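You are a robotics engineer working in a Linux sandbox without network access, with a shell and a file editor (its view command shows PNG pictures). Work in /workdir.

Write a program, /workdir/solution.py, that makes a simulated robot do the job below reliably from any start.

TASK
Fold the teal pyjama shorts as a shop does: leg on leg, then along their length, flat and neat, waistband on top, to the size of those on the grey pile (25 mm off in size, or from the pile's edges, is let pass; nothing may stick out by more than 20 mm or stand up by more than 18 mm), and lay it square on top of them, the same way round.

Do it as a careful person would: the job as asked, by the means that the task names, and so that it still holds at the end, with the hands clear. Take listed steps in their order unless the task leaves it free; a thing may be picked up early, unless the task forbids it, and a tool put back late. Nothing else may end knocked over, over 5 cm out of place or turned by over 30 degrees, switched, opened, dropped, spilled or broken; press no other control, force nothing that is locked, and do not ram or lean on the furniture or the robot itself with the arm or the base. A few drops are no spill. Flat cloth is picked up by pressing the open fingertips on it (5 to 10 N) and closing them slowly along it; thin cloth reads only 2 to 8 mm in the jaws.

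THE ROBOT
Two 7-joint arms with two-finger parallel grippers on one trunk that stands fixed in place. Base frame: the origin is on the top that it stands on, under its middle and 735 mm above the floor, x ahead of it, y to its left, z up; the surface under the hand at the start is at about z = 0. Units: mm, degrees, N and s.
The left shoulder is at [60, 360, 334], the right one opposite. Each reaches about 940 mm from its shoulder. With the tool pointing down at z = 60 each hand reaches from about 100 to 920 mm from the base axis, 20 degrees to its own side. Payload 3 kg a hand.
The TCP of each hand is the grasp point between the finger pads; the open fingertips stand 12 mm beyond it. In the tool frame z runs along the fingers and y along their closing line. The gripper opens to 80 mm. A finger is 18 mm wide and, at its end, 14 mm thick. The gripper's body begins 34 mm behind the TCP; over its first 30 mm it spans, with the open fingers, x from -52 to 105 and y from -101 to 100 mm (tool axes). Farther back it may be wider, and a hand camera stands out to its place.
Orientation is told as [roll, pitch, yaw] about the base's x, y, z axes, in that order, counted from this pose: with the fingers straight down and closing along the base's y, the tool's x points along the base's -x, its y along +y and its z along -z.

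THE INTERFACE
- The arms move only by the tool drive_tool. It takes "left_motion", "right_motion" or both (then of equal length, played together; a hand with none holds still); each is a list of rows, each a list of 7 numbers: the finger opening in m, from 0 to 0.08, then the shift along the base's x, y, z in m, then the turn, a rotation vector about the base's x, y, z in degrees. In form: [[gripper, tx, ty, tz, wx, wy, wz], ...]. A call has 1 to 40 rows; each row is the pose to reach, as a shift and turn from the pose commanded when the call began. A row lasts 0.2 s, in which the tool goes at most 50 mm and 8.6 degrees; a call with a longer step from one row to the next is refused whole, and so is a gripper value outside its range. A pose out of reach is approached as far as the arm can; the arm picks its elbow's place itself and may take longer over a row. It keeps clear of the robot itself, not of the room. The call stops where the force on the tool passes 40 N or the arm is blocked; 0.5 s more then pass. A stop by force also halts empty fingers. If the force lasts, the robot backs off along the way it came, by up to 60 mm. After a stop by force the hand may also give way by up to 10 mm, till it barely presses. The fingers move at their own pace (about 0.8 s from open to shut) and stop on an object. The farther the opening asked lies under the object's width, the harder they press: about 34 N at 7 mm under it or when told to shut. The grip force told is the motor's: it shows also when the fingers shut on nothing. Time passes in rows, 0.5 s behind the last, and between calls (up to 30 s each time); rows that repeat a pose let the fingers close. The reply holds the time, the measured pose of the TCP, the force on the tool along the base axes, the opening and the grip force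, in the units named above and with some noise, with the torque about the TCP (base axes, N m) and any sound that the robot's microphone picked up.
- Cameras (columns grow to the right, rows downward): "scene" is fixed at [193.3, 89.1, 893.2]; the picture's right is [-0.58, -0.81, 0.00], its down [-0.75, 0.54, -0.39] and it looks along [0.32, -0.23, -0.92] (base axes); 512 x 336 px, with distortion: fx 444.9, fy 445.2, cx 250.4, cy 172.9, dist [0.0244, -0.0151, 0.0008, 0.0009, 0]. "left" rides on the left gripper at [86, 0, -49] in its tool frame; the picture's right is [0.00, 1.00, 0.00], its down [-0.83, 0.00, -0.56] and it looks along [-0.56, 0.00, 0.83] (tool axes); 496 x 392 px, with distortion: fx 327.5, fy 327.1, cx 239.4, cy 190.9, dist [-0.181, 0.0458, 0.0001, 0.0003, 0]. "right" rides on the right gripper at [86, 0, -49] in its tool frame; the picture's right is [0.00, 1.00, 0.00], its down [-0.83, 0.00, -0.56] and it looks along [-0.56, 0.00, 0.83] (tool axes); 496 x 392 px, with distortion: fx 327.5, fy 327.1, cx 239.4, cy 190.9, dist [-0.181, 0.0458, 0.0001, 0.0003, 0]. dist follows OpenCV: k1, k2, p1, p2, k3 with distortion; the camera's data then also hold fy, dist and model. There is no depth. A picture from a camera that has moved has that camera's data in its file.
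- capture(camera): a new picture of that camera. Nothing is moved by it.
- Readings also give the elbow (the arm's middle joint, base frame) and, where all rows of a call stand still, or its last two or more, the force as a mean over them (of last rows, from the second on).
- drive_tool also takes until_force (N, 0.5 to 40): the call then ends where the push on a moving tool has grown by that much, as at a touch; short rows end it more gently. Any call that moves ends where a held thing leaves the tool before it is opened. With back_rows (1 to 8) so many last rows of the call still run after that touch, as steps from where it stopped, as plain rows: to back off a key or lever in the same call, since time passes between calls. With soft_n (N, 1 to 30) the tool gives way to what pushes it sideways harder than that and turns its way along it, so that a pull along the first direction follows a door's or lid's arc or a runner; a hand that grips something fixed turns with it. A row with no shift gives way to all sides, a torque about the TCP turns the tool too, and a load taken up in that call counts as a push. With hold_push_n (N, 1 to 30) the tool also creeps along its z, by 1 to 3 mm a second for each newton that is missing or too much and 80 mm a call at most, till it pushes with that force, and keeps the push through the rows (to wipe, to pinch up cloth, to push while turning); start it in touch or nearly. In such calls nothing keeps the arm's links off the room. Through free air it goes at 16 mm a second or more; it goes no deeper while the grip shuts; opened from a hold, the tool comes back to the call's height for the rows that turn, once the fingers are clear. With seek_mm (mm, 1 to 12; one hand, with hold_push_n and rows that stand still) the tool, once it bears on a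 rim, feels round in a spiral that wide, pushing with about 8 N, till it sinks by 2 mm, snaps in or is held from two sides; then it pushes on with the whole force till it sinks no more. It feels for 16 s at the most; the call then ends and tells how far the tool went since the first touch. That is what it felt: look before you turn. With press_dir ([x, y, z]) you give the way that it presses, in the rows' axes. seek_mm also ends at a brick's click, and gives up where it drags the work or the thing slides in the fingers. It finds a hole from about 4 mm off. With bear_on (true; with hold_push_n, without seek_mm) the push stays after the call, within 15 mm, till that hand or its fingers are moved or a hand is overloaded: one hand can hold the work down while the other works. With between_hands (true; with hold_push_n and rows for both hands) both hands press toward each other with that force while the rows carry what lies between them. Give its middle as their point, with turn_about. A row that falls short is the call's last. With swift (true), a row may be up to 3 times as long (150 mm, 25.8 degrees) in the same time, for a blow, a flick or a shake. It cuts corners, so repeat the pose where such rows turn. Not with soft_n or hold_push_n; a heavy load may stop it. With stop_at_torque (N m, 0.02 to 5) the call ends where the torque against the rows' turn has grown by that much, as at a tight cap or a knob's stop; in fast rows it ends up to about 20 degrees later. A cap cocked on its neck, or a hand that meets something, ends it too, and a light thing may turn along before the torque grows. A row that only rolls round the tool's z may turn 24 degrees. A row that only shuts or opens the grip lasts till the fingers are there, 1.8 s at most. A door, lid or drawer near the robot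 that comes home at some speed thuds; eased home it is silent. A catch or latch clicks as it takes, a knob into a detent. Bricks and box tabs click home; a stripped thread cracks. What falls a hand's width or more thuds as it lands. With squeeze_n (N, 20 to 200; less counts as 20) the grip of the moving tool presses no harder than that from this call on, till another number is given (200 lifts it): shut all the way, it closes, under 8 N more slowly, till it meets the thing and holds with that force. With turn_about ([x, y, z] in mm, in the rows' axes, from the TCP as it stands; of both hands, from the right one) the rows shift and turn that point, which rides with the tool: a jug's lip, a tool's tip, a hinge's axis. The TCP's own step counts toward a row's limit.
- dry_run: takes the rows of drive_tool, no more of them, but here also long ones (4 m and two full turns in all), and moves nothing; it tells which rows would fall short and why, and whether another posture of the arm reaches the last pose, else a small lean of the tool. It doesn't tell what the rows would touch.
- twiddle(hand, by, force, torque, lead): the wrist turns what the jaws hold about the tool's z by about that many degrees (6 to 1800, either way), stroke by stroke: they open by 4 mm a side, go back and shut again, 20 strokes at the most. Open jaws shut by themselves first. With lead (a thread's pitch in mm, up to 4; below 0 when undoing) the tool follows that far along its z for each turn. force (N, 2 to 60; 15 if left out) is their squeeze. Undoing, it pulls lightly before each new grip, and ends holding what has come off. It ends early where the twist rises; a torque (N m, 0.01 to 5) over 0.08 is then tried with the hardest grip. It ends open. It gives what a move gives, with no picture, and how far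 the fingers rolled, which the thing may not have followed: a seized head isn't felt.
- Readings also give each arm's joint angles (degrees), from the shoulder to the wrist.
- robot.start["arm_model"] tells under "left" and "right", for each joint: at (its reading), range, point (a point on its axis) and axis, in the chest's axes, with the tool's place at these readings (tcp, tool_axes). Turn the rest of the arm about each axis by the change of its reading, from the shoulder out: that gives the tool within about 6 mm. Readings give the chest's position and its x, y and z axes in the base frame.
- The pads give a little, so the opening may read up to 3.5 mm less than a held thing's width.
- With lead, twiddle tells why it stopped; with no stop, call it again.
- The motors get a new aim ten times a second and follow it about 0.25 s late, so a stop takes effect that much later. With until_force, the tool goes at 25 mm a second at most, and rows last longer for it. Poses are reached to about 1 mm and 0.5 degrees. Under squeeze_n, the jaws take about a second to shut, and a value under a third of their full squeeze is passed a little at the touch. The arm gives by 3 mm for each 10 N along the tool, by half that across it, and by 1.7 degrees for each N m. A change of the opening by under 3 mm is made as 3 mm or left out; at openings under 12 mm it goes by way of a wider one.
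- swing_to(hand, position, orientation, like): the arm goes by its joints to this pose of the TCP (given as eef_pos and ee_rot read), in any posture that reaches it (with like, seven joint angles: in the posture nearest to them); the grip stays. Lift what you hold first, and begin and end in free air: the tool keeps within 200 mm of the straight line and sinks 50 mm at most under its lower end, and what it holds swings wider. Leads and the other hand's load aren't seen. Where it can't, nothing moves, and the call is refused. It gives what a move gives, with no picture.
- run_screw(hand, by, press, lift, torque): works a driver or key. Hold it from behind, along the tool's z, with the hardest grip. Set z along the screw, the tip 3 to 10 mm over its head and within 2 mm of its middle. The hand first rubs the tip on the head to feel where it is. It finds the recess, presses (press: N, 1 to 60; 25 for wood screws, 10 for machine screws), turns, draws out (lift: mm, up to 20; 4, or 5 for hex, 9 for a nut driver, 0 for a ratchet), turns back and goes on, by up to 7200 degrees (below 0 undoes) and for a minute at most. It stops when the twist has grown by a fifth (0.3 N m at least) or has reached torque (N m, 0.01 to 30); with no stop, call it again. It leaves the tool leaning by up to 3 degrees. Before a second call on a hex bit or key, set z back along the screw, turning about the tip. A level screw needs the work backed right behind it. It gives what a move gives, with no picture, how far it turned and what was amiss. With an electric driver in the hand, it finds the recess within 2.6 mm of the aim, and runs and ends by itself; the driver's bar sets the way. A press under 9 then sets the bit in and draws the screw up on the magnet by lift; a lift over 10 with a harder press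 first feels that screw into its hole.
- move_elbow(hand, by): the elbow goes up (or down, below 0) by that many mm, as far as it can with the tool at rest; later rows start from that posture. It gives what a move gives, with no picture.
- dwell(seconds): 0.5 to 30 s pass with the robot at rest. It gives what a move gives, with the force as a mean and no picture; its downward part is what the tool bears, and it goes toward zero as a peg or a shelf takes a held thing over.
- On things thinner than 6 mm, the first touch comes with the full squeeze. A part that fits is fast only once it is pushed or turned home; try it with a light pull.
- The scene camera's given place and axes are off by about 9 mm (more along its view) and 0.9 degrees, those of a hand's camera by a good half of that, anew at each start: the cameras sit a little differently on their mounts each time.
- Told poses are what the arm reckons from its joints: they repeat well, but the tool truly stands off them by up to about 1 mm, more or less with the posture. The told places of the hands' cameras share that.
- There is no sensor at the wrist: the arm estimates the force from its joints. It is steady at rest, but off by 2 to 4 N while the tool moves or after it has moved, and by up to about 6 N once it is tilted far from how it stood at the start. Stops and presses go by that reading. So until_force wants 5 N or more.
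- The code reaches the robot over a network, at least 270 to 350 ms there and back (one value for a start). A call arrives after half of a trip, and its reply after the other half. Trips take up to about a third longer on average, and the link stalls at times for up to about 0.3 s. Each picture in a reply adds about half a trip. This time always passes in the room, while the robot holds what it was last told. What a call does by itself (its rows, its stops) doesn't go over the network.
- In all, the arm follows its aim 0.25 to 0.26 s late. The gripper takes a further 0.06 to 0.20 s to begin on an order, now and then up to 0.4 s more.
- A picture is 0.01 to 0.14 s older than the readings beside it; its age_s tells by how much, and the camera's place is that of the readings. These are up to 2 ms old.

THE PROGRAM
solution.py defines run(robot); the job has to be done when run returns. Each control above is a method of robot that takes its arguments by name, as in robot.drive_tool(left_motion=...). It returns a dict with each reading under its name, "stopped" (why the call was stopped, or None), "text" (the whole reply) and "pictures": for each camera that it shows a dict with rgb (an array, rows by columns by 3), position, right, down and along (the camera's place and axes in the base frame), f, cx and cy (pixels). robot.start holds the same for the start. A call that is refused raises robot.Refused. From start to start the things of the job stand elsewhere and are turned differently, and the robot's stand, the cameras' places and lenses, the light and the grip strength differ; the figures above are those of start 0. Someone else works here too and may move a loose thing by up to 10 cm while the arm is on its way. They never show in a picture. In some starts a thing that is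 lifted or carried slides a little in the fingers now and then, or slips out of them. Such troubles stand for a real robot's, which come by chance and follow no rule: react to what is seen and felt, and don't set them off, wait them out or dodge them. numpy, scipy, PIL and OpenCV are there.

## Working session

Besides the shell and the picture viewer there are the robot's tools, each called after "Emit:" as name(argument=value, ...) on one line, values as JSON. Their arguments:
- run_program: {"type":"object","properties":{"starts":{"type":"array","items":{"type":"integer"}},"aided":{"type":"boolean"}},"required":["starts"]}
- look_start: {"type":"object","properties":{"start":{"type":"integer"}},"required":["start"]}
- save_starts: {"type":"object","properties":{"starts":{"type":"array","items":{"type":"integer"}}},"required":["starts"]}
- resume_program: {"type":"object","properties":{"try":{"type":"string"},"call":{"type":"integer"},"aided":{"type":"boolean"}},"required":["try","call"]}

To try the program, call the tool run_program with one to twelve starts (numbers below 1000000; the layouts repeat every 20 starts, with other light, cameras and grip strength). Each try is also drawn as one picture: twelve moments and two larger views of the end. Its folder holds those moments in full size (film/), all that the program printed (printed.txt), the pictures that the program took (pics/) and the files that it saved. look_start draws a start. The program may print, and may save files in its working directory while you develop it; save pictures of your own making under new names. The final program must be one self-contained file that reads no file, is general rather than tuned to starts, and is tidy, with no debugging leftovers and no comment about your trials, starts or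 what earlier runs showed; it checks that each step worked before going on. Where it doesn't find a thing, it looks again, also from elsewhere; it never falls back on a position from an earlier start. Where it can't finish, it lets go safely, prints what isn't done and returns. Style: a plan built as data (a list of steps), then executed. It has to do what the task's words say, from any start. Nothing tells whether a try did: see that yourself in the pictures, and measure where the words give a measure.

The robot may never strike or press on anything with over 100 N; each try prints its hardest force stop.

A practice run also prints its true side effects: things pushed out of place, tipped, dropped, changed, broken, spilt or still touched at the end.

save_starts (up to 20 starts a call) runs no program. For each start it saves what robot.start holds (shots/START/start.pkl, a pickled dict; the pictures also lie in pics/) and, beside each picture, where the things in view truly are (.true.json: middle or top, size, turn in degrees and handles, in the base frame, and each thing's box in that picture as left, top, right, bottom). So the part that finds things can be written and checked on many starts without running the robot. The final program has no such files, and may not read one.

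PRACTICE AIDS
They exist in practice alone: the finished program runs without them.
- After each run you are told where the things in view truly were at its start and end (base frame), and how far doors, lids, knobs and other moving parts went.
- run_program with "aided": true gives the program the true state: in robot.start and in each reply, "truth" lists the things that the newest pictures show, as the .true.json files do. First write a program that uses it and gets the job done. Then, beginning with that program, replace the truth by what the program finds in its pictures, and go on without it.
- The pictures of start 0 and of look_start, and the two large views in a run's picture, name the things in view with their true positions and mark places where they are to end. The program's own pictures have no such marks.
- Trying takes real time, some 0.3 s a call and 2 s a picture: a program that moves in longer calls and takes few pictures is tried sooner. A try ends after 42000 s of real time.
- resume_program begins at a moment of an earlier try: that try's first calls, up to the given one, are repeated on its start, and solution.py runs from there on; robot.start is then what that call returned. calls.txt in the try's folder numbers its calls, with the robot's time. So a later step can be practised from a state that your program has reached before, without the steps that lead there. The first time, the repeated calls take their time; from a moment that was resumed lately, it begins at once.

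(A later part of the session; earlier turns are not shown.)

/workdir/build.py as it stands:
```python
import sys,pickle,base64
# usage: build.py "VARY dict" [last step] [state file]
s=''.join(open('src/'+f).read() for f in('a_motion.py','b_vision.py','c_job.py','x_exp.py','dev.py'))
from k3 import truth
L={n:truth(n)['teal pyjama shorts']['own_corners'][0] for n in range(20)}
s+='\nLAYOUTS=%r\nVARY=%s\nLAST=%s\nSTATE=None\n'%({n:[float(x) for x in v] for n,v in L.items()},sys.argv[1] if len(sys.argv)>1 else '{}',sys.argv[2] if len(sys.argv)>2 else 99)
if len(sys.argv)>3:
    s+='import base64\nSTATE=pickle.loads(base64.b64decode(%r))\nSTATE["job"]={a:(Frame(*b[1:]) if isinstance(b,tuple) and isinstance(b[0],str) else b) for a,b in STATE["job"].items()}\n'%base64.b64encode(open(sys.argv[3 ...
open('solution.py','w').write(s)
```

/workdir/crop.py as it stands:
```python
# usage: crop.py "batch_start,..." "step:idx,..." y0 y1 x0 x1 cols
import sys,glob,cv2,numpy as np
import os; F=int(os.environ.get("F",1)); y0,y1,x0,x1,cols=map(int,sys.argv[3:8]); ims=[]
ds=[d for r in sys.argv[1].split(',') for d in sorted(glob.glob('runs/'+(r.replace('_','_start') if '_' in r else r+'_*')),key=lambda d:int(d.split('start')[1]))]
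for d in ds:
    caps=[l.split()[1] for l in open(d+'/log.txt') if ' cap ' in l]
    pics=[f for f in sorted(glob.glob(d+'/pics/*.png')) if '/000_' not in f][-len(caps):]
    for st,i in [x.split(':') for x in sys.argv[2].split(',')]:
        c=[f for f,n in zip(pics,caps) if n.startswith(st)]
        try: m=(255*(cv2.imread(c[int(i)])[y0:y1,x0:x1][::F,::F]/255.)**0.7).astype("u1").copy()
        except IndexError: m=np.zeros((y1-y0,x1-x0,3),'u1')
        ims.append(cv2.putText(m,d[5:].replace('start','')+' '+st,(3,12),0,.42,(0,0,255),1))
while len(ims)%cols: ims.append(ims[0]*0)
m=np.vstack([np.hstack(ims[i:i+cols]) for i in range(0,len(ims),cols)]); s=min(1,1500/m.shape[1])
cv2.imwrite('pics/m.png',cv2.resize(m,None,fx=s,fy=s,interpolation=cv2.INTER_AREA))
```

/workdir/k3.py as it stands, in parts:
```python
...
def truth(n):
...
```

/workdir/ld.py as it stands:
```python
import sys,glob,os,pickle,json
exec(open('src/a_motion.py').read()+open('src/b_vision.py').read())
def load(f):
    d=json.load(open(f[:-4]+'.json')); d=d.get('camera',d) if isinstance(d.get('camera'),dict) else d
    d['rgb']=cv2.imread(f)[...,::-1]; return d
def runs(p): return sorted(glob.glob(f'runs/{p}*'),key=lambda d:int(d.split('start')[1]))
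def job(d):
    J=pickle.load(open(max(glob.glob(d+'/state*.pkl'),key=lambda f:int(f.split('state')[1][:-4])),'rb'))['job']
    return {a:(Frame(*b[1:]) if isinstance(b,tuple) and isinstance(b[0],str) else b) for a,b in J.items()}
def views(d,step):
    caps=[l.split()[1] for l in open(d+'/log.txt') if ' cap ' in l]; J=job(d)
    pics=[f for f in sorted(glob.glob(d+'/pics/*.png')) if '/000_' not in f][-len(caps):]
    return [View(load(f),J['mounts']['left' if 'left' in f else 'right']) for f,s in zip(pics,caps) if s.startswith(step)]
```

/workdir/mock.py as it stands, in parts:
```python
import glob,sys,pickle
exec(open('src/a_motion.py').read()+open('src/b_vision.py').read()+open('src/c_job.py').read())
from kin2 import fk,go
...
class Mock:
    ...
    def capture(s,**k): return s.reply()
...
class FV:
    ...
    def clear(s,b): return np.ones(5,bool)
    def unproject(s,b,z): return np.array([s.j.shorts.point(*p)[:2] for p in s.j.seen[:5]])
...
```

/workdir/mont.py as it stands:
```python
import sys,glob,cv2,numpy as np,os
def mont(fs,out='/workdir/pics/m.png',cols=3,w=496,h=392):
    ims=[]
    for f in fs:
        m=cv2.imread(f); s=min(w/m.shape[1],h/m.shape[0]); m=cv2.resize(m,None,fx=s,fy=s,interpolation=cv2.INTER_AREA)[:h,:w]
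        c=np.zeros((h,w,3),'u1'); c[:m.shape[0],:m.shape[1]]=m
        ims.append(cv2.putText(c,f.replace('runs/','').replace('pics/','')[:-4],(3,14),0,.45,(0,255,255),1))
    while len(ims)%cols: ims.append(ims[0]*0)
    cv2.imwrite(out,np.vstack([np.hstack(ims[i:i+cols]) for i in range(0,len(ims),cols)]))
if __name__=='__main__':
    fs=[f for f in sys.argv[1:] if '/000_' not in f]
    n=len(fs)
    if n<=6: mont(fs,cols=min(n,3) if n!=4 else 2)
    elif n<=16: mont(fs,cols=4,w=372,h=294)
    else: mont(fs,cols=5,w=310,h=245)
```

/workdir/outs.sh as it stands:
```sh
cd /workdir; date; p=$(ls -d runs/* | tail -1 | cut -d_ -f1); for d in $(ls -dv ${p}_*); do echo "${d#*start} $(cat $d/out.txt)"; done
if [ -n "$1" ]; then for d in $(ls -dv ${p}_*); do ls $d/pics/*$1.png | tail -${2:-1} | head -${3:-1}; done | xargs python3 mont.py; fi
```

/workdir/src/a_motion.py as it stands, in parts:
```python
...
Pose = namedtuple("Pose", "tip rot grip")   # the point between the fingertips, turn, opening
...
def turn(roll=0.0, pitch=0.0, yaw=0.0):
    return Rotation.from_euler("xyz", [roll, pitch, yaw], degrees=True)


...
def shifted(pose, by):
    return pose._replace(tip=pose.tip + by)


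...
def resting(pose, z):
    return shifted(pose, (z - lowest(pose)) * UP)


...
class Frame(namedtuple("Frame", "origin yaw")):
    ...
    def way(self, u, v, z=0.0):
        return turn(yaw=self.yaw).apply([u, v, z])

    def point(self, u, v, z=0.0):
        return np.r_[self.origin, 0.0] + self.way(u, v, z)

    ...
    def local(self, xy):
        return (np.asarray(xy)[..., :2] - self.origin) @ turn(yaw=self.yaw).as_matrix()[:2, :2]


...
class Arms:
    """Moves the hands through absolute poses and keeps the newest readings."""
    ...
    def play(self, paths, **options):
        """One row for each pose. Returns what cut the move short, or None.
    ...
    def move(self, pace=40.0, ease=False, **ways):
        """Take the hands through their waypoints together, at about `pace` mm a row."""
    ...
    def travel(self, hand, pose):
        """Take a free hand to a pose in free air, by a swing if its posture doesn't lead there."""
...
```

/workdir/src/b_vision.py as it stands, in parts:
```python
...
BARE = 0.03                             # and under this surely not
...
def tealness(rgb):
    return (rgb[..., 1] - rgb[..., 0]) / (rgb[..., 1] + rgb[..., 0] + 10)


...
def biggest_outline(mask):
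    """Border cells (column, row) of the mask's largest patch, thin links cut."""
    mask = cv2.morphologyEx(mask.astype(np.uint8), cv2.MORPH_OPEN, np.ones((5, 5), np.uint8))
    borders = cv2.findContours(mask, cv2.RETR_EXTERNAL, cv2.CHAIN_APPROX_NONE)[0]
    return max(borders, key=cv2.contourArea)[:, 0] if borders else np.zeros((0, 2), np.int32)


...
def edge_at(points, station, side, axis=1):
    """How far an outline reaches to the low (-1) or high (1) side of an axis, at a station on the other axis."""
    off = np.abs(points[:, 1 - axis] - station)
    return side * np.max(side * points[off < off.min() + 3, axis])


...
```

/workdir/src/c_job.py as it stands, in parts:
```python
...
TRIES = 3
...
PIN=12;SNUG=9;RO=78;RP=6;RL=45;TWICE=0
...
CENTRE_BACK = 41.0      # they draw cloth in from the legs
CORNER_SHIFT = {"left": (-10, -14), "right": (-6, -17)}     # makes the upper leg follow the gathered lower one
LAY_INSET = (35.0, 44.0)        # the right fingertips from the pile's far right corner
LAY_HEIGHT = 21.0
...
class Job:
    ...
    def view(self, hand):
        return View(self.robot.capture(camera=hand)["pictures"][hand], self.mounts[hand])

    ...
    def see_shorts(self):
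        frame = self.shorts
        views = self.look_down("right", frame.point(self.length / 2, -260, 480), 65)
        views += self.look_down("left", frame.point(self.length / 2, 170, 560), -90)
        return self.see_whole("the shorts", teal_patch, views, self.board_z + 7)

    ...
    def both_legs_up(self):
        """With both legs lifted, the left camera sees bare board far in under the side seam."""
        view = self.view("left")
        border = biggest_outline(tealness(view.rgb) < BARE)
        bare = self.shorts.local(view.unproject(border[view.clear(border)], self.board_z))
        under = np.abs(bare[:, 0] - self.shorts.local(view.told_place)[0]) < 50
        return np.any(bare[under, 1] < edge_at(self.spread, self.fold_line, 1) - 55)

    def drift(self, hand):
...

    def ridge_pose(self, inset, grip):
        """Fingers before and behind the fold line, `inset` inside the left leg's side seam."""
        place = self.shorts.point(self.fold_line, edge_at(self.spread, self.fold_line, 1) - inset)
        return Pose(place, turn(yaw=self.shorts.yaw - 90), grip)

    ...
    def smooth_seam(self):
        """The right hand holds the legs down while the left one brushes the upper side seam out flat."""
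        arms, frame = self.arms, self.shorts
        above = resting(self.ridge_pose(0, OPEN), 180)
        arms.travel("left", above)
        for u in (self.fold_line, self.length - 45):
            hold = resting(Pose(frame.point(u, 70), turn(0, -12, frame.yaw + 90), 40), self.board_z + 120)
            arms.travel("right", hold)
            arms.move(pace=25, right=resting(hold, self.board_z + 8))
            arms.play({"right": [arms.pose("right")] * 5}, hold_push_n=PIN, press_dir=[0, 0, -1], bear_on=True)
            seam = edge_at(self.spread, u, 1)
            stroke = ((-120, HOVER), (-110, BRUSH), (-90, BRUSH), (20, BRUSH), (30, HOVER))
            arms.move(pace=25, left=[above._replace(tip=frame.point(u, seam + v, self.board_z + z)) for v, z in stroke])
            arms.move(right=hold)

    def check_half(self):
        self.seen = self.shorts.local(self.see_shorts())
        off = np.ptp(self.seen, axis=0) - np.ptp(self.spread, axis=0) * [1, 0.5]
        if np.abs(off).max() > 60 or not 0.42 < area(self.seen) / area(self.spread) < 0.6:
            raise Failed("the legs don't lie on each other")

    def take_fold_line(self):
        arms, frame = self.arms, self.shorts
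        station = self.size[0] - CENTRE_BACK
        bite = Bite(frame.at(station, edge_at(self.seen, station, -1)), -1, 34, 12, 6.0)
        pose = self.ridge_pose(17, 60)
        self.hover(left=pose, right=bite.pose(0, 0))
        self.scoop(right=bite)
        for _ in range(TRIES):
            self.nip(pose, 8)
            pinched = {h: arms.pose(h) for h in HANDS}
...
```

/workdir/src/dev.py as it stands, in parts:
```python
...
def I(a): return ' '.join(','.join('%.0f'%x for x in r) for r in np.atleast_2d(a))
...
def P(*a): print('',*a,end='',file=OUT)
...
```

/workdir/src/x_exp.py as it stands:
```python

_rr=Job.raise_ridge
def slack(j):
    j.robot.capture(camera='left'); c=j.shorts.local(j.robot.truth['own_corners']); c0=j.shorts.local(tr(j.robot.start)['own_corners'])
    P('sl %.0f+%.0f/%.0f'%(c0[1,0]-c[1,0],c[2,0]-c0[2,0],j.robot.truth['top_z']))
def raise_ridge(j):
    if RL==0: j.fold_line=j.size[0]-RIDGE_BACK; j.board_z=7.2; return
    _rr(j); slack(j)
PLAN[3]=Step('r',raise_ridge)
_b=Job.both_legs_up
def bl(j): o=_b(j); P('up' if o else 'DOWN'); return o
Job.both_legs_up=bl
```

View /workdir/pics/m.png

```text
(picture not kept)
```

```bash
cd /workdir; python3 crop.py 042 "take:2" 0 392 0 496 6; for s in 94 93 92; do grep -E "smooth_seam drive" runs/042_start$s/log.txt | sed -E 's/stopped in row ([0-9]+)[^|]*/S\1 /; s/\| l [^|]*//; s/_seam drive_tool//' | awk -v s=$s '$9<40{print s,$0}' | cut -c1-90; done
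```

```text
94 65 smooth t 126.8  | r 461 13 28.9 r 0 -12 87 f -1 -2 1 w 39.6 e -233
94 66 smooth t 128.8  | r 461 13 25.0 r -0 -12 87 f -4 -3 13 w 39.6 e -231
94 67 smooth t 133.5  | r 461 13 25.0 r -0 -12 87 f -4 -3 14 w 39.6 e -231
94 71 smooth t 139.2  | r 640 2 28.5 r -0 -12 87 f -2 -3 0 w 39.6 e -242
94 72 smooth t 141.1  | r 640 3 23.8 r -1 -12 87 f -4 -2 11 w 39.2 e -241
94 73 smooth t 145.9  | r 640 3 23.7 r -1 -12 87 f -4 -2 12 w 39.2 e -241
93 62 smooth t 115.3  | r 455 -22 28.9 r 0 -12 94 f 0 -2 0 w 39.8 e -244
93 63 smooth t 117.2  | r 455 -22 24.9 r 0 -12 94 f -3 -3 11 w 39.8 e -242
93 64 smooth t 122.9  | r 456 -22 24.7 r 0 -12 94 f -6 -4 17 w 39.8 e -242
93 68 smooth t 128.4  | r 635 -7 32.2 r -1 -12 94 f 0 -1 8 w 39.8 e -242
93 69 smooth t 130.3  | r 633 -6 26.9 r -0 -12 94 f 0 1 4 w 39.8 e -241
93 70 smooth t 135.0  | r 634 -6 25.7 r -0 -12 94 f -0 1 12 w 39.8 e -241
92 62 smooth t 112.4  | r 467 8 28.5 r 0 -12 90 f 0 1 3 w 40.0 e -224
92 63 smooth t 114.3  | r 468 8 25.6 r -0 -12 90 f -1 0 11 w 40.0 e -223
92 64 smooth t 119.2  | r 468 8 25.5 r -0 -12 90 f -1 0 12 w 40.0 e -223
92 68 smooth t 124.7  | r 648 8 31.2 r 0 -12 90 f -0 1 8 w 40.0 e -229
92 69 smooth t 126.5  | r 647 8 24.2 r -0 -12 90 f -1 -1 8 w 40.0 e -227
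92 70 smooth t 131.1  | r 648 8 24.0 r -0 -12 90 f -2 -2 12 w 40.0 e -227
```

View /workdir/pics/m.png

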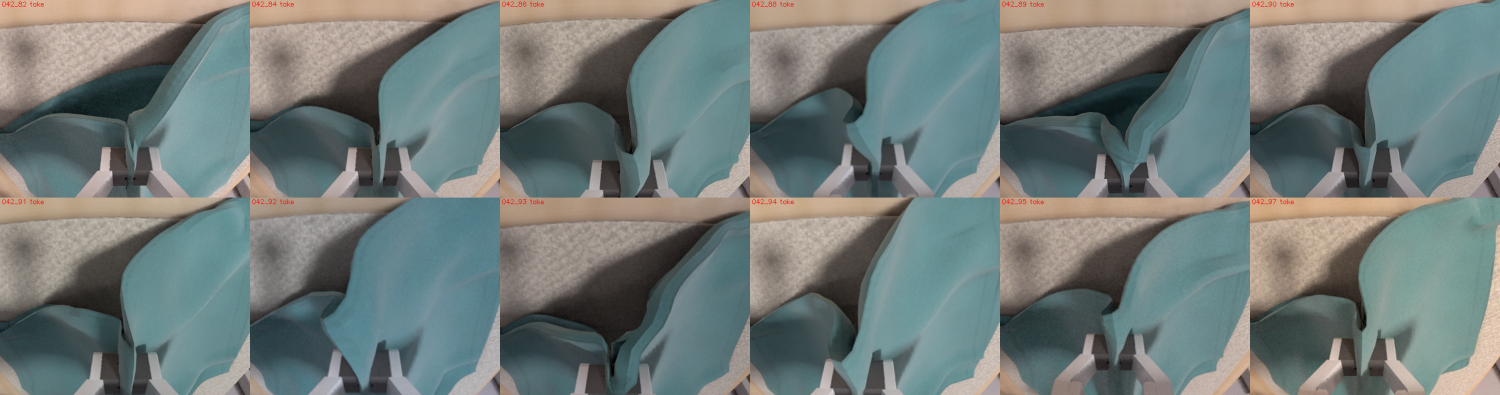

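```bash
cd /workdir && python3 - <<'E'
exec(open('ld.py').read())
for d in runs('041')+runs('042'):
    J=job(d); w=[]
    for vv in (views(d,'take')[2:] if '042' in d else views(d,'lift')):
        b=biggest_outline(tealness(vv.rgb)<BARE); e=J['shorts'].local(vv.unproject(b[vv.clear(b)],J['board_z'])); u=J['shorts'].local(vv.told_place)[0]
        w.append(round(max(edge_at(J['spread'],a,1)-v for a,v in e[np.abs(e[:,0]-J['fold_line'])<60])))
    print(d[-2:],w,end=' ')
E
cat >> src/x_exp.py <<'E'
def note(a,tag):
    a.robot.capture(camera='scene'); c=JOB.shorts.local(a.robot.truth['own_corners']); P(tag,I(c[[0,3]]))
def setup(j,lay):
    global JOB; JOB=j
_pl=Arms.play
def pl(a,paths,**o):
    r=_pl(a,paths,**o); st=a.robot.step
    if st=='fold_legs' and len(paths)==2 and a.grip['left']==16: note(a,'o')
    if st=='smooth_seam' and 'left' in paths and len(paths['left'])>10: note(a,'s')
    return r
Arms.play=pl
E
python3 build.py "{14:{},12:{},8:{},6:{},11:dict(BRUSH=13.5),15:dict(BRUSH=13.5),17:dict(CORNER_SHIFT={'left':(-10,-22),'right':(-6,-17)}),10:dict(CORNER_SHIFT={'left':(-10,-22),'right':(-6,-17)})}" 6
```

```text
60 [94] 61 [102] 63 [101] 64 [96] 65 [104] 66 [101] 67 [101] 70 [96] 71 [101] 76 [96] 78 [96] 79 [99] 82 [4, 7, 0] 84 [92] 86 [82] 88 [43, 46] 89 [14, 18, 4] 90 [87] 91 [69] 92 [25, 2, 30] 93 [83] 94 [81] 95 [62] 97 [93] 
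```

Emit:
run_program(starts=[94,92,88,86,91,95,97,90], aided=true)

```text
start 94: the program ran to its end; ended at 149 s after 84 calls; force stops 0; side effects: none; picture: runs/043_start94/film.png
truly, at the start (base frame, mm): teal pyjama shorts middle [443.0, -54.0, 10.0], its own corners (two of the hem, then the upper outer ends) [[661.0, -386.0, 13.0], [700.0, 248.0, 13.0], [214.0, 159.0, 14.0], [190.0, -234.0, 18.0]], the middle of its top edge [201.0, -39.0, 9.0], 100% lying open; pressing board middle [441.0, -54.0, 4.0], turned 86.0 degrees; folded grey shorts middle [532.0, 526.0, 24.0], turned 92.0 degrees; folded grey shorts middle [540.0, 527.0, 8.0], turned 90.0 degrees
truly, at the end (base frame, mm): teal pyjama shorts middle [447.0, 98.0, 13.0], its own corners (two of the hem, then the upper outer ends) [[681.0, 263.0, 23.0], [667.0, 256.0, 9.0], [230.0, 167.0, 11.0], [206.0, 148.0, 19.0]], the middle of its top edge [208.0, -31.0, 11.0], 50% lying open; pressing board middle [441.0, -54.0, 4.0], turned 86.0 degrees

start 92: the program ran to its end; ended at 136 s after 82 calls; force stops 0; side effects: none; picture: runs/043_start92/film.png
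truly, at the start (base frame, mm): teal pyjama shorts middle [452.0, -59.0, 10.0], its own corners (two of the hem, then the upper outer ends) [[688.0, -378.0, 13.0], [692.0, 256.0, 13.0], [212.0, 141.0, 14.0], [210.0, -252.0, 18.0]], the middle of its top edge [210.0, -58.0, 9.0], 100% lying open; pressing board middle [450.0, -59.0, 4.0], turned 90.0 degrees; folded grey shorts middle [509.0, 495.0, 24.0], turned 97.0 degrees; folded grey shorts middle [515.0, 493.0, 8.0], turned 95.0 degrees
truly, at the end (base frame, mm): teal pyjama shorts middle [447.0, 94.0, 13.0], its own corners (two of the hem, then the upper outer ends) [[664.0, 280.0, 30.0], [649.0, 270.0, 8.0], [228.0, 151.0, 10.0], [209.0, 135.0, 14.0]], the middle of its top edge [217.0, -48.0, 13.0], 49% lying open; pressing board middle [450.0, -59.0, 4.0], turned 90.0 degrees

start 88: the program ran to its end; ended at 150 s after 83 calls; force stops 0; side effects: none; picture: runs/043_start88/film.png
truly, at the start (base frame, mm): teal pyjama shorts middle [431.0, -106.0, 10.0], its own corners (two of the hem, then the upper outer ends) [[663.0, -428.0, 13.0], [676.0, 206.0, 13.0], [194.0, 97.0, 14.0], [187.0, -296.0, 18.0]], the middle of its top edge [190.0, -102.0, 9.0], 100% lying open; pressing board middle [430.0, -106.0, 4.0], turned 89.0 degrees; folded grey shorts middle [518.0, 451.0, 24.0], turned 89.0 degrees; folded grey shorts middle [526.0, 450.0, 8.0], turned 86.0 degrees
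truly, at the end (base frame, mm): teal pyjama shorts middle [430.0, 53.0, 13.0], its own corners (two of the hem, then the upper outer ends) [[645.0, 250.0, 13.0], [634.0, 219.0, 9.0], [211.0, 108.0, 11.0], [188.0, 95.0, 28.0]], the middle of its top edge [198.0, -88.0, 17.0], 51% lying open; pressing board middle [430.0, -106.0, 4.0], turned 89.0 degrees

start 86: the program ran to its end; ended at 146 s after 82 calls; force stops 0; side effects: none; picture: runs/043_start86/film.png
truly, at the start (base frame, mm): teal pyjama shorts middle [462.0, -20.0, 10.0], its own corners (two of the hem, then the upper outer ends) [[700.0, -337.0, 13.0], [700.0, 297.0, 13.0], [220.0, 178.0, 14.0], [221.0, -215.0, 18.0]], the middle of its top edge [220.0, -20.0, 9.0], 100% lying open; pressing board middle [460.0, -20.0, 4.0], turned 90.0 degrees; folded grey shorts middle [496.0, 523.0, 24.0], turned 89.0 degrees; folded grey shorts middle [504.0, 523.0, 8.0], turned 87.0 degrees
truly, at the end (base frame, mm): teal pyjama shorts middle [456.0, 132.0, 13.0], its own corners (two of the hem, then the upper outer ends) [[679.0, 307.0, 26.0], [656.0, 311.0, 9.0], [238.0, 189.0, 11.0], [214.0, 170.0, 20.0]], the middle of its top edge [227.0, -10.0, 11.0], 49% lying open; pressing board middle [460.0, -20.0, 4.0], turned 90.0 degrees

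start 91: the program ran to its end; ended at 148 s after 81 calls; force stops 0; side effects: none; picture: runs/043_start91/film.png
truly, at the start (base frame, mm): teal pyjama shorts middle [463.0, -47.0, 10.0], its own corners (two of the hem, then the upper outer ends) [[711.0, -357.0, 13.0], [691.0, 277.0, 13.0], [215.0, 144.0, 14.0], [228.0, -250.0, 18.0]], the middle of its top edge [221.0, -55.0, 9.0], 100% lying open; pressing board middle [461.0, -47.0, 4.0], turned 92.0 degrees; folded grey shorts middle [517.0, 510.0, 24.0], turned 87.0 degrees; folded grey shorts middle [525.0, 507.0, 8.0], turned 84.0 degrees
truly, at the end (base frame, mm): teal pyjama shorts middle [448.0, 113.0, 14.0], its own corners (two of the hem, then the upper outer ends) [[643.0, 311.0, 1.0], [648.0, 289.0, 10.0], [223.0, 149.0, 9.0], [207.0, 146.0, 16.0]], the middle of its top edge [224.0, -40.0, 25.0], 49% lying open; pressing board middle [461.0, -47.0, 4.0], turned 92.0 degrees

start 95: the program ran to its end; ended at 149 s after 85 calls; force stops 0; side effects: none; picture: runs/043_start95/film.png
truly, at the start (base frame, mm): teal pyjama shorts middle [424.0, -37.0, 10.0], its own corners (two of the hem, then the upper outer ends) [[662.0, -354.0, 13.0], [662.0, 280.0, 13.0], [182.0, 161.0, 14.0], [183.0, -232.0, 18.0]], the middle of its top edge [182.0, -37.0, 9.0], 100% lying open; pressing board middle [422.0, -37.0, 4.0], turned 90.0 degrees; folded grey shorts middle [483.0, 513.0, 24.0], turned 94.0 degrees; folded grey shorts middle [490.0, 513.0, 8.0], turned 92.0 degrees
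truly, at the end (base frame, mm): teal pyjama shorts middle [420.0, 113.0, 13.0], its own corners (two of the hem, then the upper outer ends) [[642.0, 295.0, 25.0], [634.0, 287.0, 9.0], [202.0, 171.0, 10.0], [175.0, 150.0, 19.0]], the middle of its top edge [190.0, -28.0, 11.0], 50% lying open; pressing board middle [422.0, -37.0, 4.0], turned 90.0 degrees

start 97: the program ran to its end; ended at 147 s after 81 calls; force stops 0; side effects: none; picture: runs/043_start97/film.png
truly, at the start (base frame, mm): teal pyjama shorts middle [453.0, -67.0, 10.0], its own corners (two of the hem, then the upper outer ends) [[672.0, -398.0, 13.0], [708.0, 236.0, 13.0], [223.0, 145.0, 14.0], [201.0, -248.0, 18.0]], the middle of its top edge [211.0, -54.0, 9.0], 100% lying open; pressing board middle [451.0, -67.0, 4.0], turned 87.0 degrees; folded grey shorts middle [490.0, 498.0, 24.0], turned 100.0 degrees; folded grey shorts middle [496.0, 494.0, 8.0], turned 97.0 degrees
truly, at the end (base frame, mm): teal pyjama shorts middle [457.0, 82.0, 13.0], its own corners (two of the hem, then the upper outer ends) [[687.0, 243.0, 28.0], [678.0, 242.0, 9.0], [243.0, 154.0, 11.0], [215.0, 126.0, 22.0]], the middle of its top edge [220.0, -44.0, 9.0], 49% lying open; pressing board middle [451.0, -67.0, 4.0], turned 87.0 degrees

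start 90: the program ran to its end; ended at 145 s after 81 calls; force stops 0; side effects: none; picture: runs/043_start90/film.png
truly, at the start (base frame, mm): teal pyjama shorts middle [469.0, -49.0, 10.0], its own corners (two of the hem, then the upper outer ends) [[707.0, -367.0, 13.0], [708.0, 268.0, 13.0], [228.0, 150.0, 14.0], [228.0, -243.0, 18.0]], the middle of its top edge [227.0, -48.0, 9.0], 100% lying open; folded grey shorts middle [504.0, 504.0, 24.0], turned 101.0 degrees; pressing board middle [467.0, -49.0, 4.0], turned 90.0 degrees; folded grey shorts middle [510.0, 500.0, 8.0], turned 98.0 degrees
truly, at the end (base frame, mm): teal pyjama shorts middle [460.0, 111.0, 13.0], its own corners (two of the hem, then the upper outer ends) [[677.0, 307.0, 7.0], [664.0, 280.0, 10.0], [235.0, 156.0, 9.0], [219.0, 150.0, 20.0]], the middle of its top edge [230.0, -37.0, 23.0], 52% lying open; pressing board middle [467.0, -49.0, 4.0], turned 90.0 degrees
```

```bash
cd /workdir && bash outs.sh
```

```text
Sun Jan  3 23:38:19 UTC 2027
86 {} nip 3.2 sl 43+18/44 sc 8.3 2.5 o 450,259 -4,160 o 461,301 -7,185 o 464,303 -7,185 s 460,312 -6,188 s 457,328 -7,190 half 82 458,327 435,331 17,209 -7,190 a0.48
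 
88 {} nip 3.4 sl 41+17/35 hv8 sc 2.5 2.8 o 456,262 2,159 o 460,299 -7,191 o 465,300 -3,181 s 447,352 -6,192 s 447,360 -7,195 half 83 447,360 437,329 16,209 -7,195 a0.50
 
90 {'CORNER_SHIFT': {'left': (-10, -22), 'right': (-6, -17)}} nip 2.9 sl 39+6/39 sc 8.2 3.9 o 455,277 -2,151 o 464,294 -2,186 o 470,285 -1,168 s 447,348 -9,194 s 448,356 -10,198 half 81 448,356 435,329 6,204 -10,198 a0.50
 
91 {'BRUSH': 13.5} nip 2.7 sl 40+7/39 sc 8.2 4.1 o 453,265 -7,161 o 461,294 -9,194 o 464,292 -9,196 s 429,346 -10,199 s 430,353 -11,201 half 81 430,353 434,331 5,203 -11,201 a0.47
 
92 {} nip 3.4 sl 41+16/41 sc 2.5 2.3 o 460,271 -7,168 o 455,297 -7,181 o 454,297 -7,181 s 451,323 -4,190 s 450,341 -4,193 half 82 450,340 435,330 15,209 -4,193 a0.48
 
94 {} nip 3.2 sl 27+16/38 sc 8.0 2.0 o 459,273 -2,165 o 458,299 -8,179 o 461,302 -7,179 s 461,309 -6,183 s 460,330 -8,188 half 84 460,331 446,324 15,209 -8,188 a0.49
 
95 {'BRUSH': 13.5} nip 2.9 sl 25+19/39 sc 2.5 1.9 o 463,264 -9,169 o 461,296 -10,183 o 462,300 -10,182 s 462,305 -10,185 s 457,332 -10,188 half 85 457,332 449,324 17,209 -10,188 a0.49
 
97 {'CORNER_SHIFT': {'left': (-10, -22), 'right': (-6, -17)}} nip 3.8 sl 30+19/42 hv9 sc 2.5 2.7 o 453,269 -9,156 o 451,298 -9,174 o 457,302 -9,174 s 458,309 -10,179 s 455,322 -10,179 half 81 455,321 446,320 17,209 -10,179 a0.47
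 
```

```bash
cd /workdir && python3 crop.py 043_88,043_90,043_91,043_86 "fold:-1,smooth:0,smooth:1" 60 336 0 400 3; grep -E "smooth_seam (drive|swing)" runs/043_start90/log.txt | head -7 | cut -c1-170
```

```text
61 smooth_seam drive_tool t 111.1  | l 486 237 192.3 r -0 -0 -90 f 0 -0 -0 w 80.0 e 359 | r 608 -198 343.0 r -0 0 0 f 1 -2 1 w 80.0 e -329
63 smooth_seam drive_tool t 114.4  | l 486 236 192.3 r -0 -0 -90 f 0 -0 -0 w 80.0 e 359 | r 485 19 140.9 r -0 -12 90 f 0 -3 2 w 40.0 e -261
64 smooth_seam drive_tool t 116.2  | l 486 236 192.3 r -0 -0 -90 f 0 -0 -0 w 80.0 e 359 | r 485 20 28.4 r 0 -12 90 f 0 -1 1 w 39.9 e -226
65 smooth_seam drive_tool t 118.0  | l 485 236 192.4 r -0 -0 -90 f 0 -0 -0 w 80.0 e 359 | r 486 20 25.5 r -0 -12 90 f -3 -1 11 w 40.1 e -225
66 smooth_seam drive_tool t 123.4  | l 486 266 89.1 r 0 0 -90 f 0 -1 -2 w 80.0 e 347 | r 486 20 25.4 r -0 -12 90 f -1 -2 12 w 40.3 e -225
68 smooth_seam drive_tool t 125.2  | l 486 266 88.7 r 0 0 -90 f 0 -1 -1 w 80.0 e 347 | r 483 18 134.8 r 0 -12 90 f 1 -0 -0 w 40.0 e -262
70 smooth_seam drive_tool t 127.1  | l 486 266 88.8 r 0 0 -90 f 0 -1 -1 w 80.0 e 347 | r 664 18 140.2 r 1 -12 90 f 0 -1 0 w 40.0 e -246
```

View /workdir/pics/m.png

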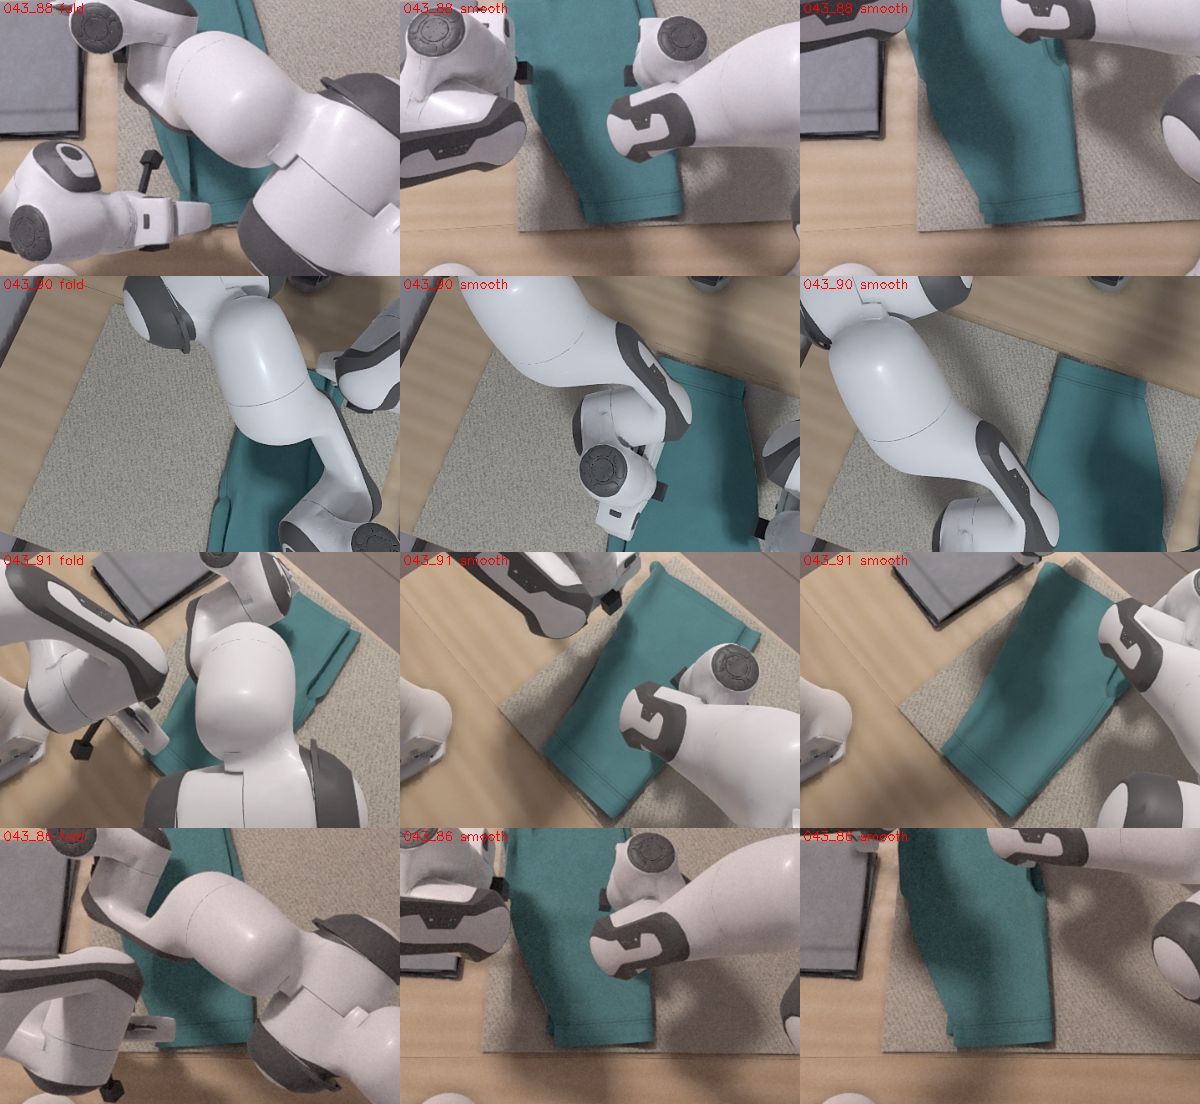

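```bash
cd /workdir && python3 - <<'E'
s=open('src/c_job.py').read()
def rep(a,b):
    global s
    assert s.count(a)==1,a
    s=s.replace(a,b)
rep('''        under = np.abs(bare[:, 0] - self.shorts.local(view.told_place)[0]) < 50
        return np.any(bare[under, 1] < edge_at(self.spread, self.fold_line, 1) - 55)
''','''        return any(edge_at(self.spread, u, 1) - v > 24 for u, v in bare if abs(u - self.fold_line) < 60)
''')
rep("sees bare board far in under the side seam","sees bare board well inside the side seam's old place")
rep("for u in (self.fold_line, self.length - 45):","for u, du, pg in ((self.fold_line, PU, PG), (self.length - HB, 0, 40))[::ORD]:")
rep("Pose(frame.point(u, 70), turn(0, -12, frame.yaw + 90), 40)","Pose(frame.point(u + du, 70), turn(0, -12, frame.yaw + 90), pg)")
rep("TWICE=0","PU=0;PG=80;ORD=1;HB=45")
rep('{"left": (-10, -14), "right": (-6, -17)}','{"left": (-10, -17), "right": (-6, -20)}')
rep('''    def check_half(self):
        self.seen = self.shorts.local(self.see_shorts())
''','''    def check_half(self):
        """Where the upper leg has gone beyond the lower one, the right fingertips slide it back."""
        arms, frame = self.arms, self.shorts
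        for tries_left in reversed(range(TRIES)):
            self.seen = frame.local(self.see_shorts())
            beyond = self.seen[:, 1].max() - self.spread[:, 1].max() - LEG_SWIVEL
            P('b%.0f'%beyond,I(frame.local(self.robot.truth['own_corners'])[[0,3]]))
            if not 9 < beyond < 60 or not tries_left:
                break
            above = self.hold_down(self.length - 80, 50)
            pose = arms.pose("right")
            arms.play({"right": [shifted(pose, frame.way(0, -v)) for v in np.linspace(0, 0.8 * beyond, 10)]},
                      hold_push_n=6, press_dir=[0, 0, -1])
            arms.move(pace=20, right=shifted(above, frame.way(0, -0.8 * beyond)))
''')
rep('''    def ridge_pose(self''','''    def hold_down(self, u, grip, push=6):
        """Press the right fingertips on both legs near the long fold. Gives the pose over that place."""
        arms, frame = self.arms, self.shorts
        above = resting(Pose(frame.point(u, 70), turn(0, -12, frame.yaw + 90), grip), self.board_z + 120)
        arms.travel("right", above)
        arms.move(pace=25, right=resting(above, self.board_z + 8))
        arms.play({"right": [arms.pose("right")] * 5}, hold_push_n=push, press_dir=[0, 0, -1], bear_on=True)
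        return above

    def ridge_pose(self''')
a=s.index("            hold = resting(Pose(frame.point(u + du"); b=s.index("            seam = edge_at(self.spread, u, 1)")
s=s[:a]+"            hold = self.hold_down(u + du, pg, PIN)\n"+s[b:]
rep("LAY_INSET =","LEG_SWIVEL = 9.0        # the ridge swivels the lower leg's hem this far to the left\nLAY_INSET =")
open('src/c_job.py','w').write(s)
s=open('src/x_exp.py').read()
rep("    if st=='fold_legs' and len(paths)==2 and a.grip['left']==16: note(a,'o')\n","")
open('src/x_exp.py','w').write(s)
E
python3 build.py "{8:{},10:{},11:{},12:dict(ORD=-1),14:dict(ORD=-1),6:dict(ORD=-1,HB=70),0:dict(ORD=-1,PU=35),1:dict(PU=35),5:dict(PU=35,HB=70),3:dict(PG=40,PU=-25),7:dict(PG=40,PU=-25),9:dict(PG=40,PU=-25)}" 6
```

```text
(no output)
```

Emit:
run_program(starts=[88,90,91,92,94,86,80,81,85,83,87,89], aided=true)

```text
start 88: the program ran to its end; ended at 179 s after 104 calls; force stops 0; side effects: none; picture: runs/044_start88/film.png
truly, at the start (base frame, mm): teal pyjama shorts middle [431.0, -106.0, 10.0], its own corners (two of the hem, then the upper outer ends) [[663.0, -428.0, 13.0], [676.0, 206.0, 13.0], [194.0, 97.0, 14.0], [187.0, -296.0, 18.0]], the middle of its top edge [190.0, -102.0, 9.0], 100% lying open; pressing board middle [430.0, -106.0, 4.0], turned 89.0 degrees; folded grey shorts middle [518.0, 451.0, 24.0], turned 89.0 degrees; folded grey shorts middle [526.0, 450.0, 8.0], turned 86.0 degrees
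truly, at the end (base frame, mm): teal pyjama shorts middle [429.0, 41.0, 13.0], its own corners (two of the hem, then the upper outer ends) [[653.0, 216.0, 17.0], [631.0, 220.0, 8.0], [211.0, 106.0, 11.0], [189.0, 82.0, 28.0]], the middle of its top edge [197.0, -93.0, 9.0], 49% lying open; pressing board middle [430.0, -106.0, 4.0], turned 89.0 degrees

start 90: the program ran to its end; ended at 173 s after 102 calls; force stops 0; side effects: none; picture: runs/044_start90/film.png
truly, at the start (base frame, mm): teal pyjama shorts middle [469.0, -49.0, 10.0], its own corners (two of the hem, then the upper outer ends) [[707.0, -367.0, 13.0], [708.0, 268.0, 13.0], [228.0, 150.0, 14.0], [228.0, -243.0, 18.0]], the middle of its top edge [227.0, -48.0, 9.0], 100% lying open; folded grey shorts middle [504.0, 504.0, 24.0], turned 101.0 degrees; pressing board middle [467.0, -49.0, 4.0], turned 90.0 degrees; folded grey shorts middle [510.0, 500.0, 8.0], turned 98.0 degrees
truly, at the end (base frame, mm): teal pyjama shorts middle [467.0, 99.0, 13.0], its own corners (two of the hem, then the upper outer ends) [[673.0, 292.0, 20.0], [684.0, 270.0, 12.0], [248.0, 161.0, 11.0], [223.0, 137.0, 20.0]], the middle of its top edge [236.0, -38.0, 10.0], 50% lying open; pressing board middle [467.0, -49.0, 4.0], turned 90.0 degrees

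start 91: the program ran to its end; ended at 184 s after 102 calls; force stops 0; side effects: none; picture: runs/044_start91/film.png
truly, at the start (base frame, mm): teal pyjama shorts middle [463.0, -47.0, 10.0], its own corners (two of the hem, then the upper outer ends) [[711.0, -357.0, 13.0], [691.0, 277.0, 13.0], [215.0, 144.0, 14.0], [228.0, -250.0, 18.0]], the middle of its top edge [221.0, -55.0, 9.0], 100% lying open; pressing board middle [461.0, -47.0, 4.0], turned 92.0 degrees; folded grey shorts middle [517.0, 510.0, 24.0], turned 87.0 degrees; folded grey shorts middle [525.0, 507.0, 8.0], turned 84.0 degrees
truly, at the end (base frame, mm): teal pyjama shorts middle [453.0, 101.0, 13.0], its own corners (two of the hem, then the upper outer ends) [[667.0, 292.0, 20.0], [651.0, 286.0, 9.0], [234.0, 154.0, 11.0], [209.0, 129.0, 20.0]], the middle of its top edge [228.0, -46.0, 9.0], 49% lying open; pressing board middle [461.0, -47.0, 4.0], turned 92.0 degrees

start 92: the program ran to its end; ended at 172 s after 103 calls; force stops 0; side effects: none; picture: runs/044_start92/film.png
truly, at the start (base frame, mm): teal pyjama shorts middle [452.0, -59.0, 10.0], its own corners (two of the hem, then the upper outer ends) [[688.0, -378.0, 13.0], [692.0, 256.0, 13.0], [212.0, 141.0, 14.0], [210.0, -252.0, 18.0]], the middle of its top edge [210.0, -58.0, 9.0], 100% lying open; pressing board middle [450.0, -59.0, 4.0], turned 90.0 degrees; folded grey shorts middle [509.0, 495.0, 24.0], turned 97.0 degrees; folded grey shorts middle [515.0, 493.0, 8.0], turned 95.0 degrees
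truly, at the end (base frame, mm): teal pyjama shorts middle [447.0, 90.0, 14.0], its own corners (two of the hem, then the upper outer ends) [[653.0, 270.0, 31.0], [650.0, 266.0, 8.0], [229.0, 149.0, 11.0], [207.0, 130.0, 15.0]], the middle of its top edge [217.0, -50.0, 10.0], 48% lying open; pressing board middle [450.0, -59.0, 4.0], turned 90.0 degrees

start 94: the program ran to its end; ended at 151 s after 81 calls; force stops 0; side effects: none; picture: runs/044_start94/film.png
truly, at the start (base frame, mm): teal pyjama shorts middle [443.0, -54.0, 10.0], its own corners (two of the hem, then the upper outer ends) [[661.0, -386.0, 13.0], [700.0, 248.0, 13.0], [214.0, 159.0, 14.0], [190.0, -234.0, 18.0]], the middle of its top edge [201.0, -39.0, 9.0], 100% lying open; pressing board middle [441.0, -54.0, 4.0], turned 86.0 degrees; folded grey shorts middle [532.0, 526.0, 24.0], turned 92.0 degrees; folded grey shorts middle [540.0, 527.0, 8.0], turned 90.0 degrees
truly, at the end (base frame, mm): teal pyjama shorts middle [448.0, 96.0, 13.0], its own corners (two of the hem, then the upper outer ends) [[677.0, 261.0, 20.0], [670.0, 254.0, 11.0], [232.0, 167.0, 10.0], [206.0, 146.0, 24.0]], the middle of its top edge [209.0, -31.0, 10.0], 50% lying open; pressing board middle [441.0, -54.0, 4.0], turned 86.0 degrees

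start 86: the program ran to its end; ended at 176 s after 102 calls; force stops 0; side effects: none; picture: runs/044_start86/film.png
truly, at the start (base frame, mm): teal pyjama shorts middle [462.0, -20.0, 10.0], its own corners (two of the hem, then the upper outer ends) [[700.0, -337.0, 13.0], [700.0, 297.0, 13.0], [220.0, 178.0, 14.0], [221.0, -215.0, 18.0]], the middle of its top edge [220.0, -20.0, 9.0], 100% lying open; pressing board middle [460.0, -20.0, 4.0], turned 90.0 degrees; folded grey shorts middle [496.0, 523.0, 24.0], turned 89.0 degrees; folded grey shorts middle [504.0, 523.0, 8.0], turned 87.0 degrees
truly, at the end (base frame, mm): teal pyjama shorts middle [456.0, 133.0, 13.0], its own corners (two of the hem, then the upper outer ends) [[659.0, 323.0, 16.0], [656.0, 308.0, 9.0], [236.0, 189.0, 10.0], [213.0, 174.0, 16.0]], the middle of its top edge [227.0, -9.0, 13.0], 49% lying open; pressing board middle [460.0, -20.0, 4.0], turned 90.0 degrees

start 80: the program ran to its end; ended at 176 s after 102 calls; force stops 0; side effects: none; picture: runs/044_start80/film.png
truly, at the start (base frame, mm): teal pyjama shorts middle [464.0, -69.0, 10.0], its own corners (two of the hem, then the upper outer ends) [[696.0, -391.0, 13.0], [708.0, 244.0, 13.0], [227.0, 135.0, 14.0], [219.0, -258.0, 18.0]], the middle of its top edge [222.0, -64.0, 9.0], 100% lying open; folded grey shorts middle [507.0, 490.0, 24.0], turned 97.0 degrees; folded grey shorts middle [514.0, 488.0, 8.0], turned 95.0 degrees; pressing board middle [462.0, -69.0, 4.0], turned 89.0 degrees
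truly, at the end (base frame, mm): teal pyjama shorts middle [462.0, 82.0, 13.0], its own corners (two of the hem, then the upper outer ends) [[676.0, 274.0, 14.0], [667.0, 254.0, 9.0], [246.0, 144.0, 11.0], [221.0, 123.0, 20.0]], the middle of its top edge [230.0, -55.0, 10.0], 50% lying open; pressing board middle [462.0, -69.0, 4.0], turned 89.0 degrees

start 81: the program ran to its end; ended at 191 s after 110 calls; force stops 0; side effects: none; picture: runs/044_start81/film.png
truly, at the start (base frame, mm): teal pyjama shorts middle [448.0, -98.0, 10.0], its own corners (two of the hem, then the upper outer ends) [[686.0, -416.0, 13.0], [686.0, 219.0, 13.0], [207.0, 101.0, 14.0], [207.0, -293.0, 18.0]], the middle of its top edge [206.0, -98.0, 9.0], 100% lying open; pressing board middle [446.0, -98.0, 4.0], turned 90.0 degrees
truly, at the end (base frame, mm): teal pyjama shorts middle [444.0, 52.0, 13.0], its own corners (two of the hem, then the upper outer ends) [[656.0, 246.0, 20.0], [658.0, 224.0, 9.0], [224.0, 109.0, 10.0], [201.0, 93.0, 18.0]], the middle of its top edge [213.0, -90.0, 12.0], 51% lying open; pressing board middle [446.0, -98.0, 4.0], turned 90.0 degrees

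start 85: the program ran to its end; ended at 140 s after 78 calls; force stops 0; side effects: none; picture: runs/044_start85/film.png
truly, at the start (base frame, mm): teal pyjama shorts middle [468.0, -31.0, 10.0], its own corners (two of the hem, then the upper outer ends) [[708.0, -347.0, 13.0], [704.0, 287.0, 13.0], [226.0, 166.0, 14.0], [228.0, -227.0, 18.0]], the middle of its top edge [226.0, -32.0, 9.0], 100% lying open; pressing board middle [466.0, -31.0, 4.0], turned 90.0 degrees; folded grey shorts middle [514.0, 519.0, 24.0], turned 94.0 degrees; folded grey shorts middle [521.0, 519.0, 8.0], turned 92.0 degrees
truly, at the end (base frame, mm): teal pyjama shorts middle [461.0, 118.0, 13.0], its own corners (two of the hem, then the upper outer ends) [[681.0, 301.0, 22.0], [664.0, 296.0, 8.0], [241.0, 174.0, 11.0], [219.0, 154.0, 26.0]], the middle of its top edge [232.0, -25.0, 11.0], 49% lying open; pressing board middle [466.0, -31.0, 4.0], turned 90.0 degrees

start 83: the program ran to its end; ended at 152 s after 93 calls; force stops 0; side effects: none; picture: runs/044_start83/film.png
truly, at the start (base frame, mm): teal pyjama shorts middle [416.0, -34.0, 10.0], its own corners (two of the hem, then the upper outer ends) [[656.0, -350.0, 13.0], [652.0, 284.0, 13.0], [173.0, 163.0, 14.0], [176.0, -231.0, 18.0]], the middle of its top edge [174.0, -36.0, 9.0], 100% lying open; pressing board middle [414.0, -34.0, 4.0], turned 90.0 degrees; folded grey shorts middle [467.0, 507.0, 24.0], turned 98.0 degrees; folded grey shorts middle [473.0, 504.0, 8.0], turned 96.0 degrees
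truly, at the end (base frame, mm): teal pyjama shorts middle [412.0, 111.0, 13.0], its own corners (two of the hem, then the upper outer ends) [[609.0, 300.0, 31.0], [619.0, 291.0, 8.0], [193.0, 174.0, 10.0], [173.0, 147.0, 20.0]], the middle of its top edge [182.0, -25.0, 9.0], 48% lying open; pressing board middle [414.0, -34.0, 4.0], turned 90.0 degrees

start 87: the program ran to its end; ended at 152 s after 82 calls; force stops 0; side effects: none; picture: runs/044_start87/film.png
truly, at the start (base frame, mm): teal pyjama shorts middle [422.0, -32.0, 10.0], its own corners (two of the hem, then the upper outer ends) [[659.0, -350.0, 13.0], [662.0, 285.0, 13.0], [182.0, 168.0, 14.0], [181.0, -226.0, 18.0]], the middle of its top edge [181.0, -31.0, 9.0], 100% lying open; pressing board middle [421.0, -32.0, 4.0], turned 90.0 degrees; folded grey shorts middle [493.0, 493.0, 24.0], turned 91.0 degrees; folded grey shorts middle [501.0, 496.0, 8.0], turned 89.0 degrees
truly, at the end (base frame, mm): teal pyjama shorts middle [417.0, 114.0, 13.0], its own corners (two of the hem, then the upper outer ends) [[641.0, 293.0, 23.0], [617.0, 294.0, 9.0], [198.0, 175.0, 11.0], [173.0, 152.0, 19.0]], the middle of its top edge [187.0, -24.0, 9.0], 49% lying open; pressing board middle [421.0, -32.0, 4.0], turned 90.0 degrees

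start 89: the program ran to its end; ended at 167 s after 102 calls; force stops 0; side effects: none; picture: runs/044_start89/film.png
truly, at the start (base frame, mm): teal pyjama shorts middle [437.0, -50.0, 10.0], its own corners (two of the hem, then the upper outer ends) [[679.0, -364.0, 13.0], [671.0, 270.0, 13.0], [193.0, 146.0, 14.0], [199.0, -248.0, 18.0]], the middle of its top edge [195.0, -53.0, 9.0], 100% lying open; folded grey shorts middle [502.0, 503.0, 24.0], turned 98.0 degrees; folded grey shorts middle [508.0, 500.0, 8.0], turned 96.0 degrees; pressing board middle [435.0, -50.0, 4.0], turned 91.0 degrees
truly, at the end (base frame, mm): teal pyjama shorts middle [432.0, 103.0, 13.0], its own corners (two of the hem, then the upper outer ends) [[641.0, 303.0, 10.0], [644.0, 264.0, 9.0], [212.0, 157.0, 11.0], [184.0, 138.0, 20.0]], the middle of its top edge [203.0, -42.0, 12.0], 51% lying open; pressing board middle [435.0, -50.0, 4.0], turned 91.0 degrees
```

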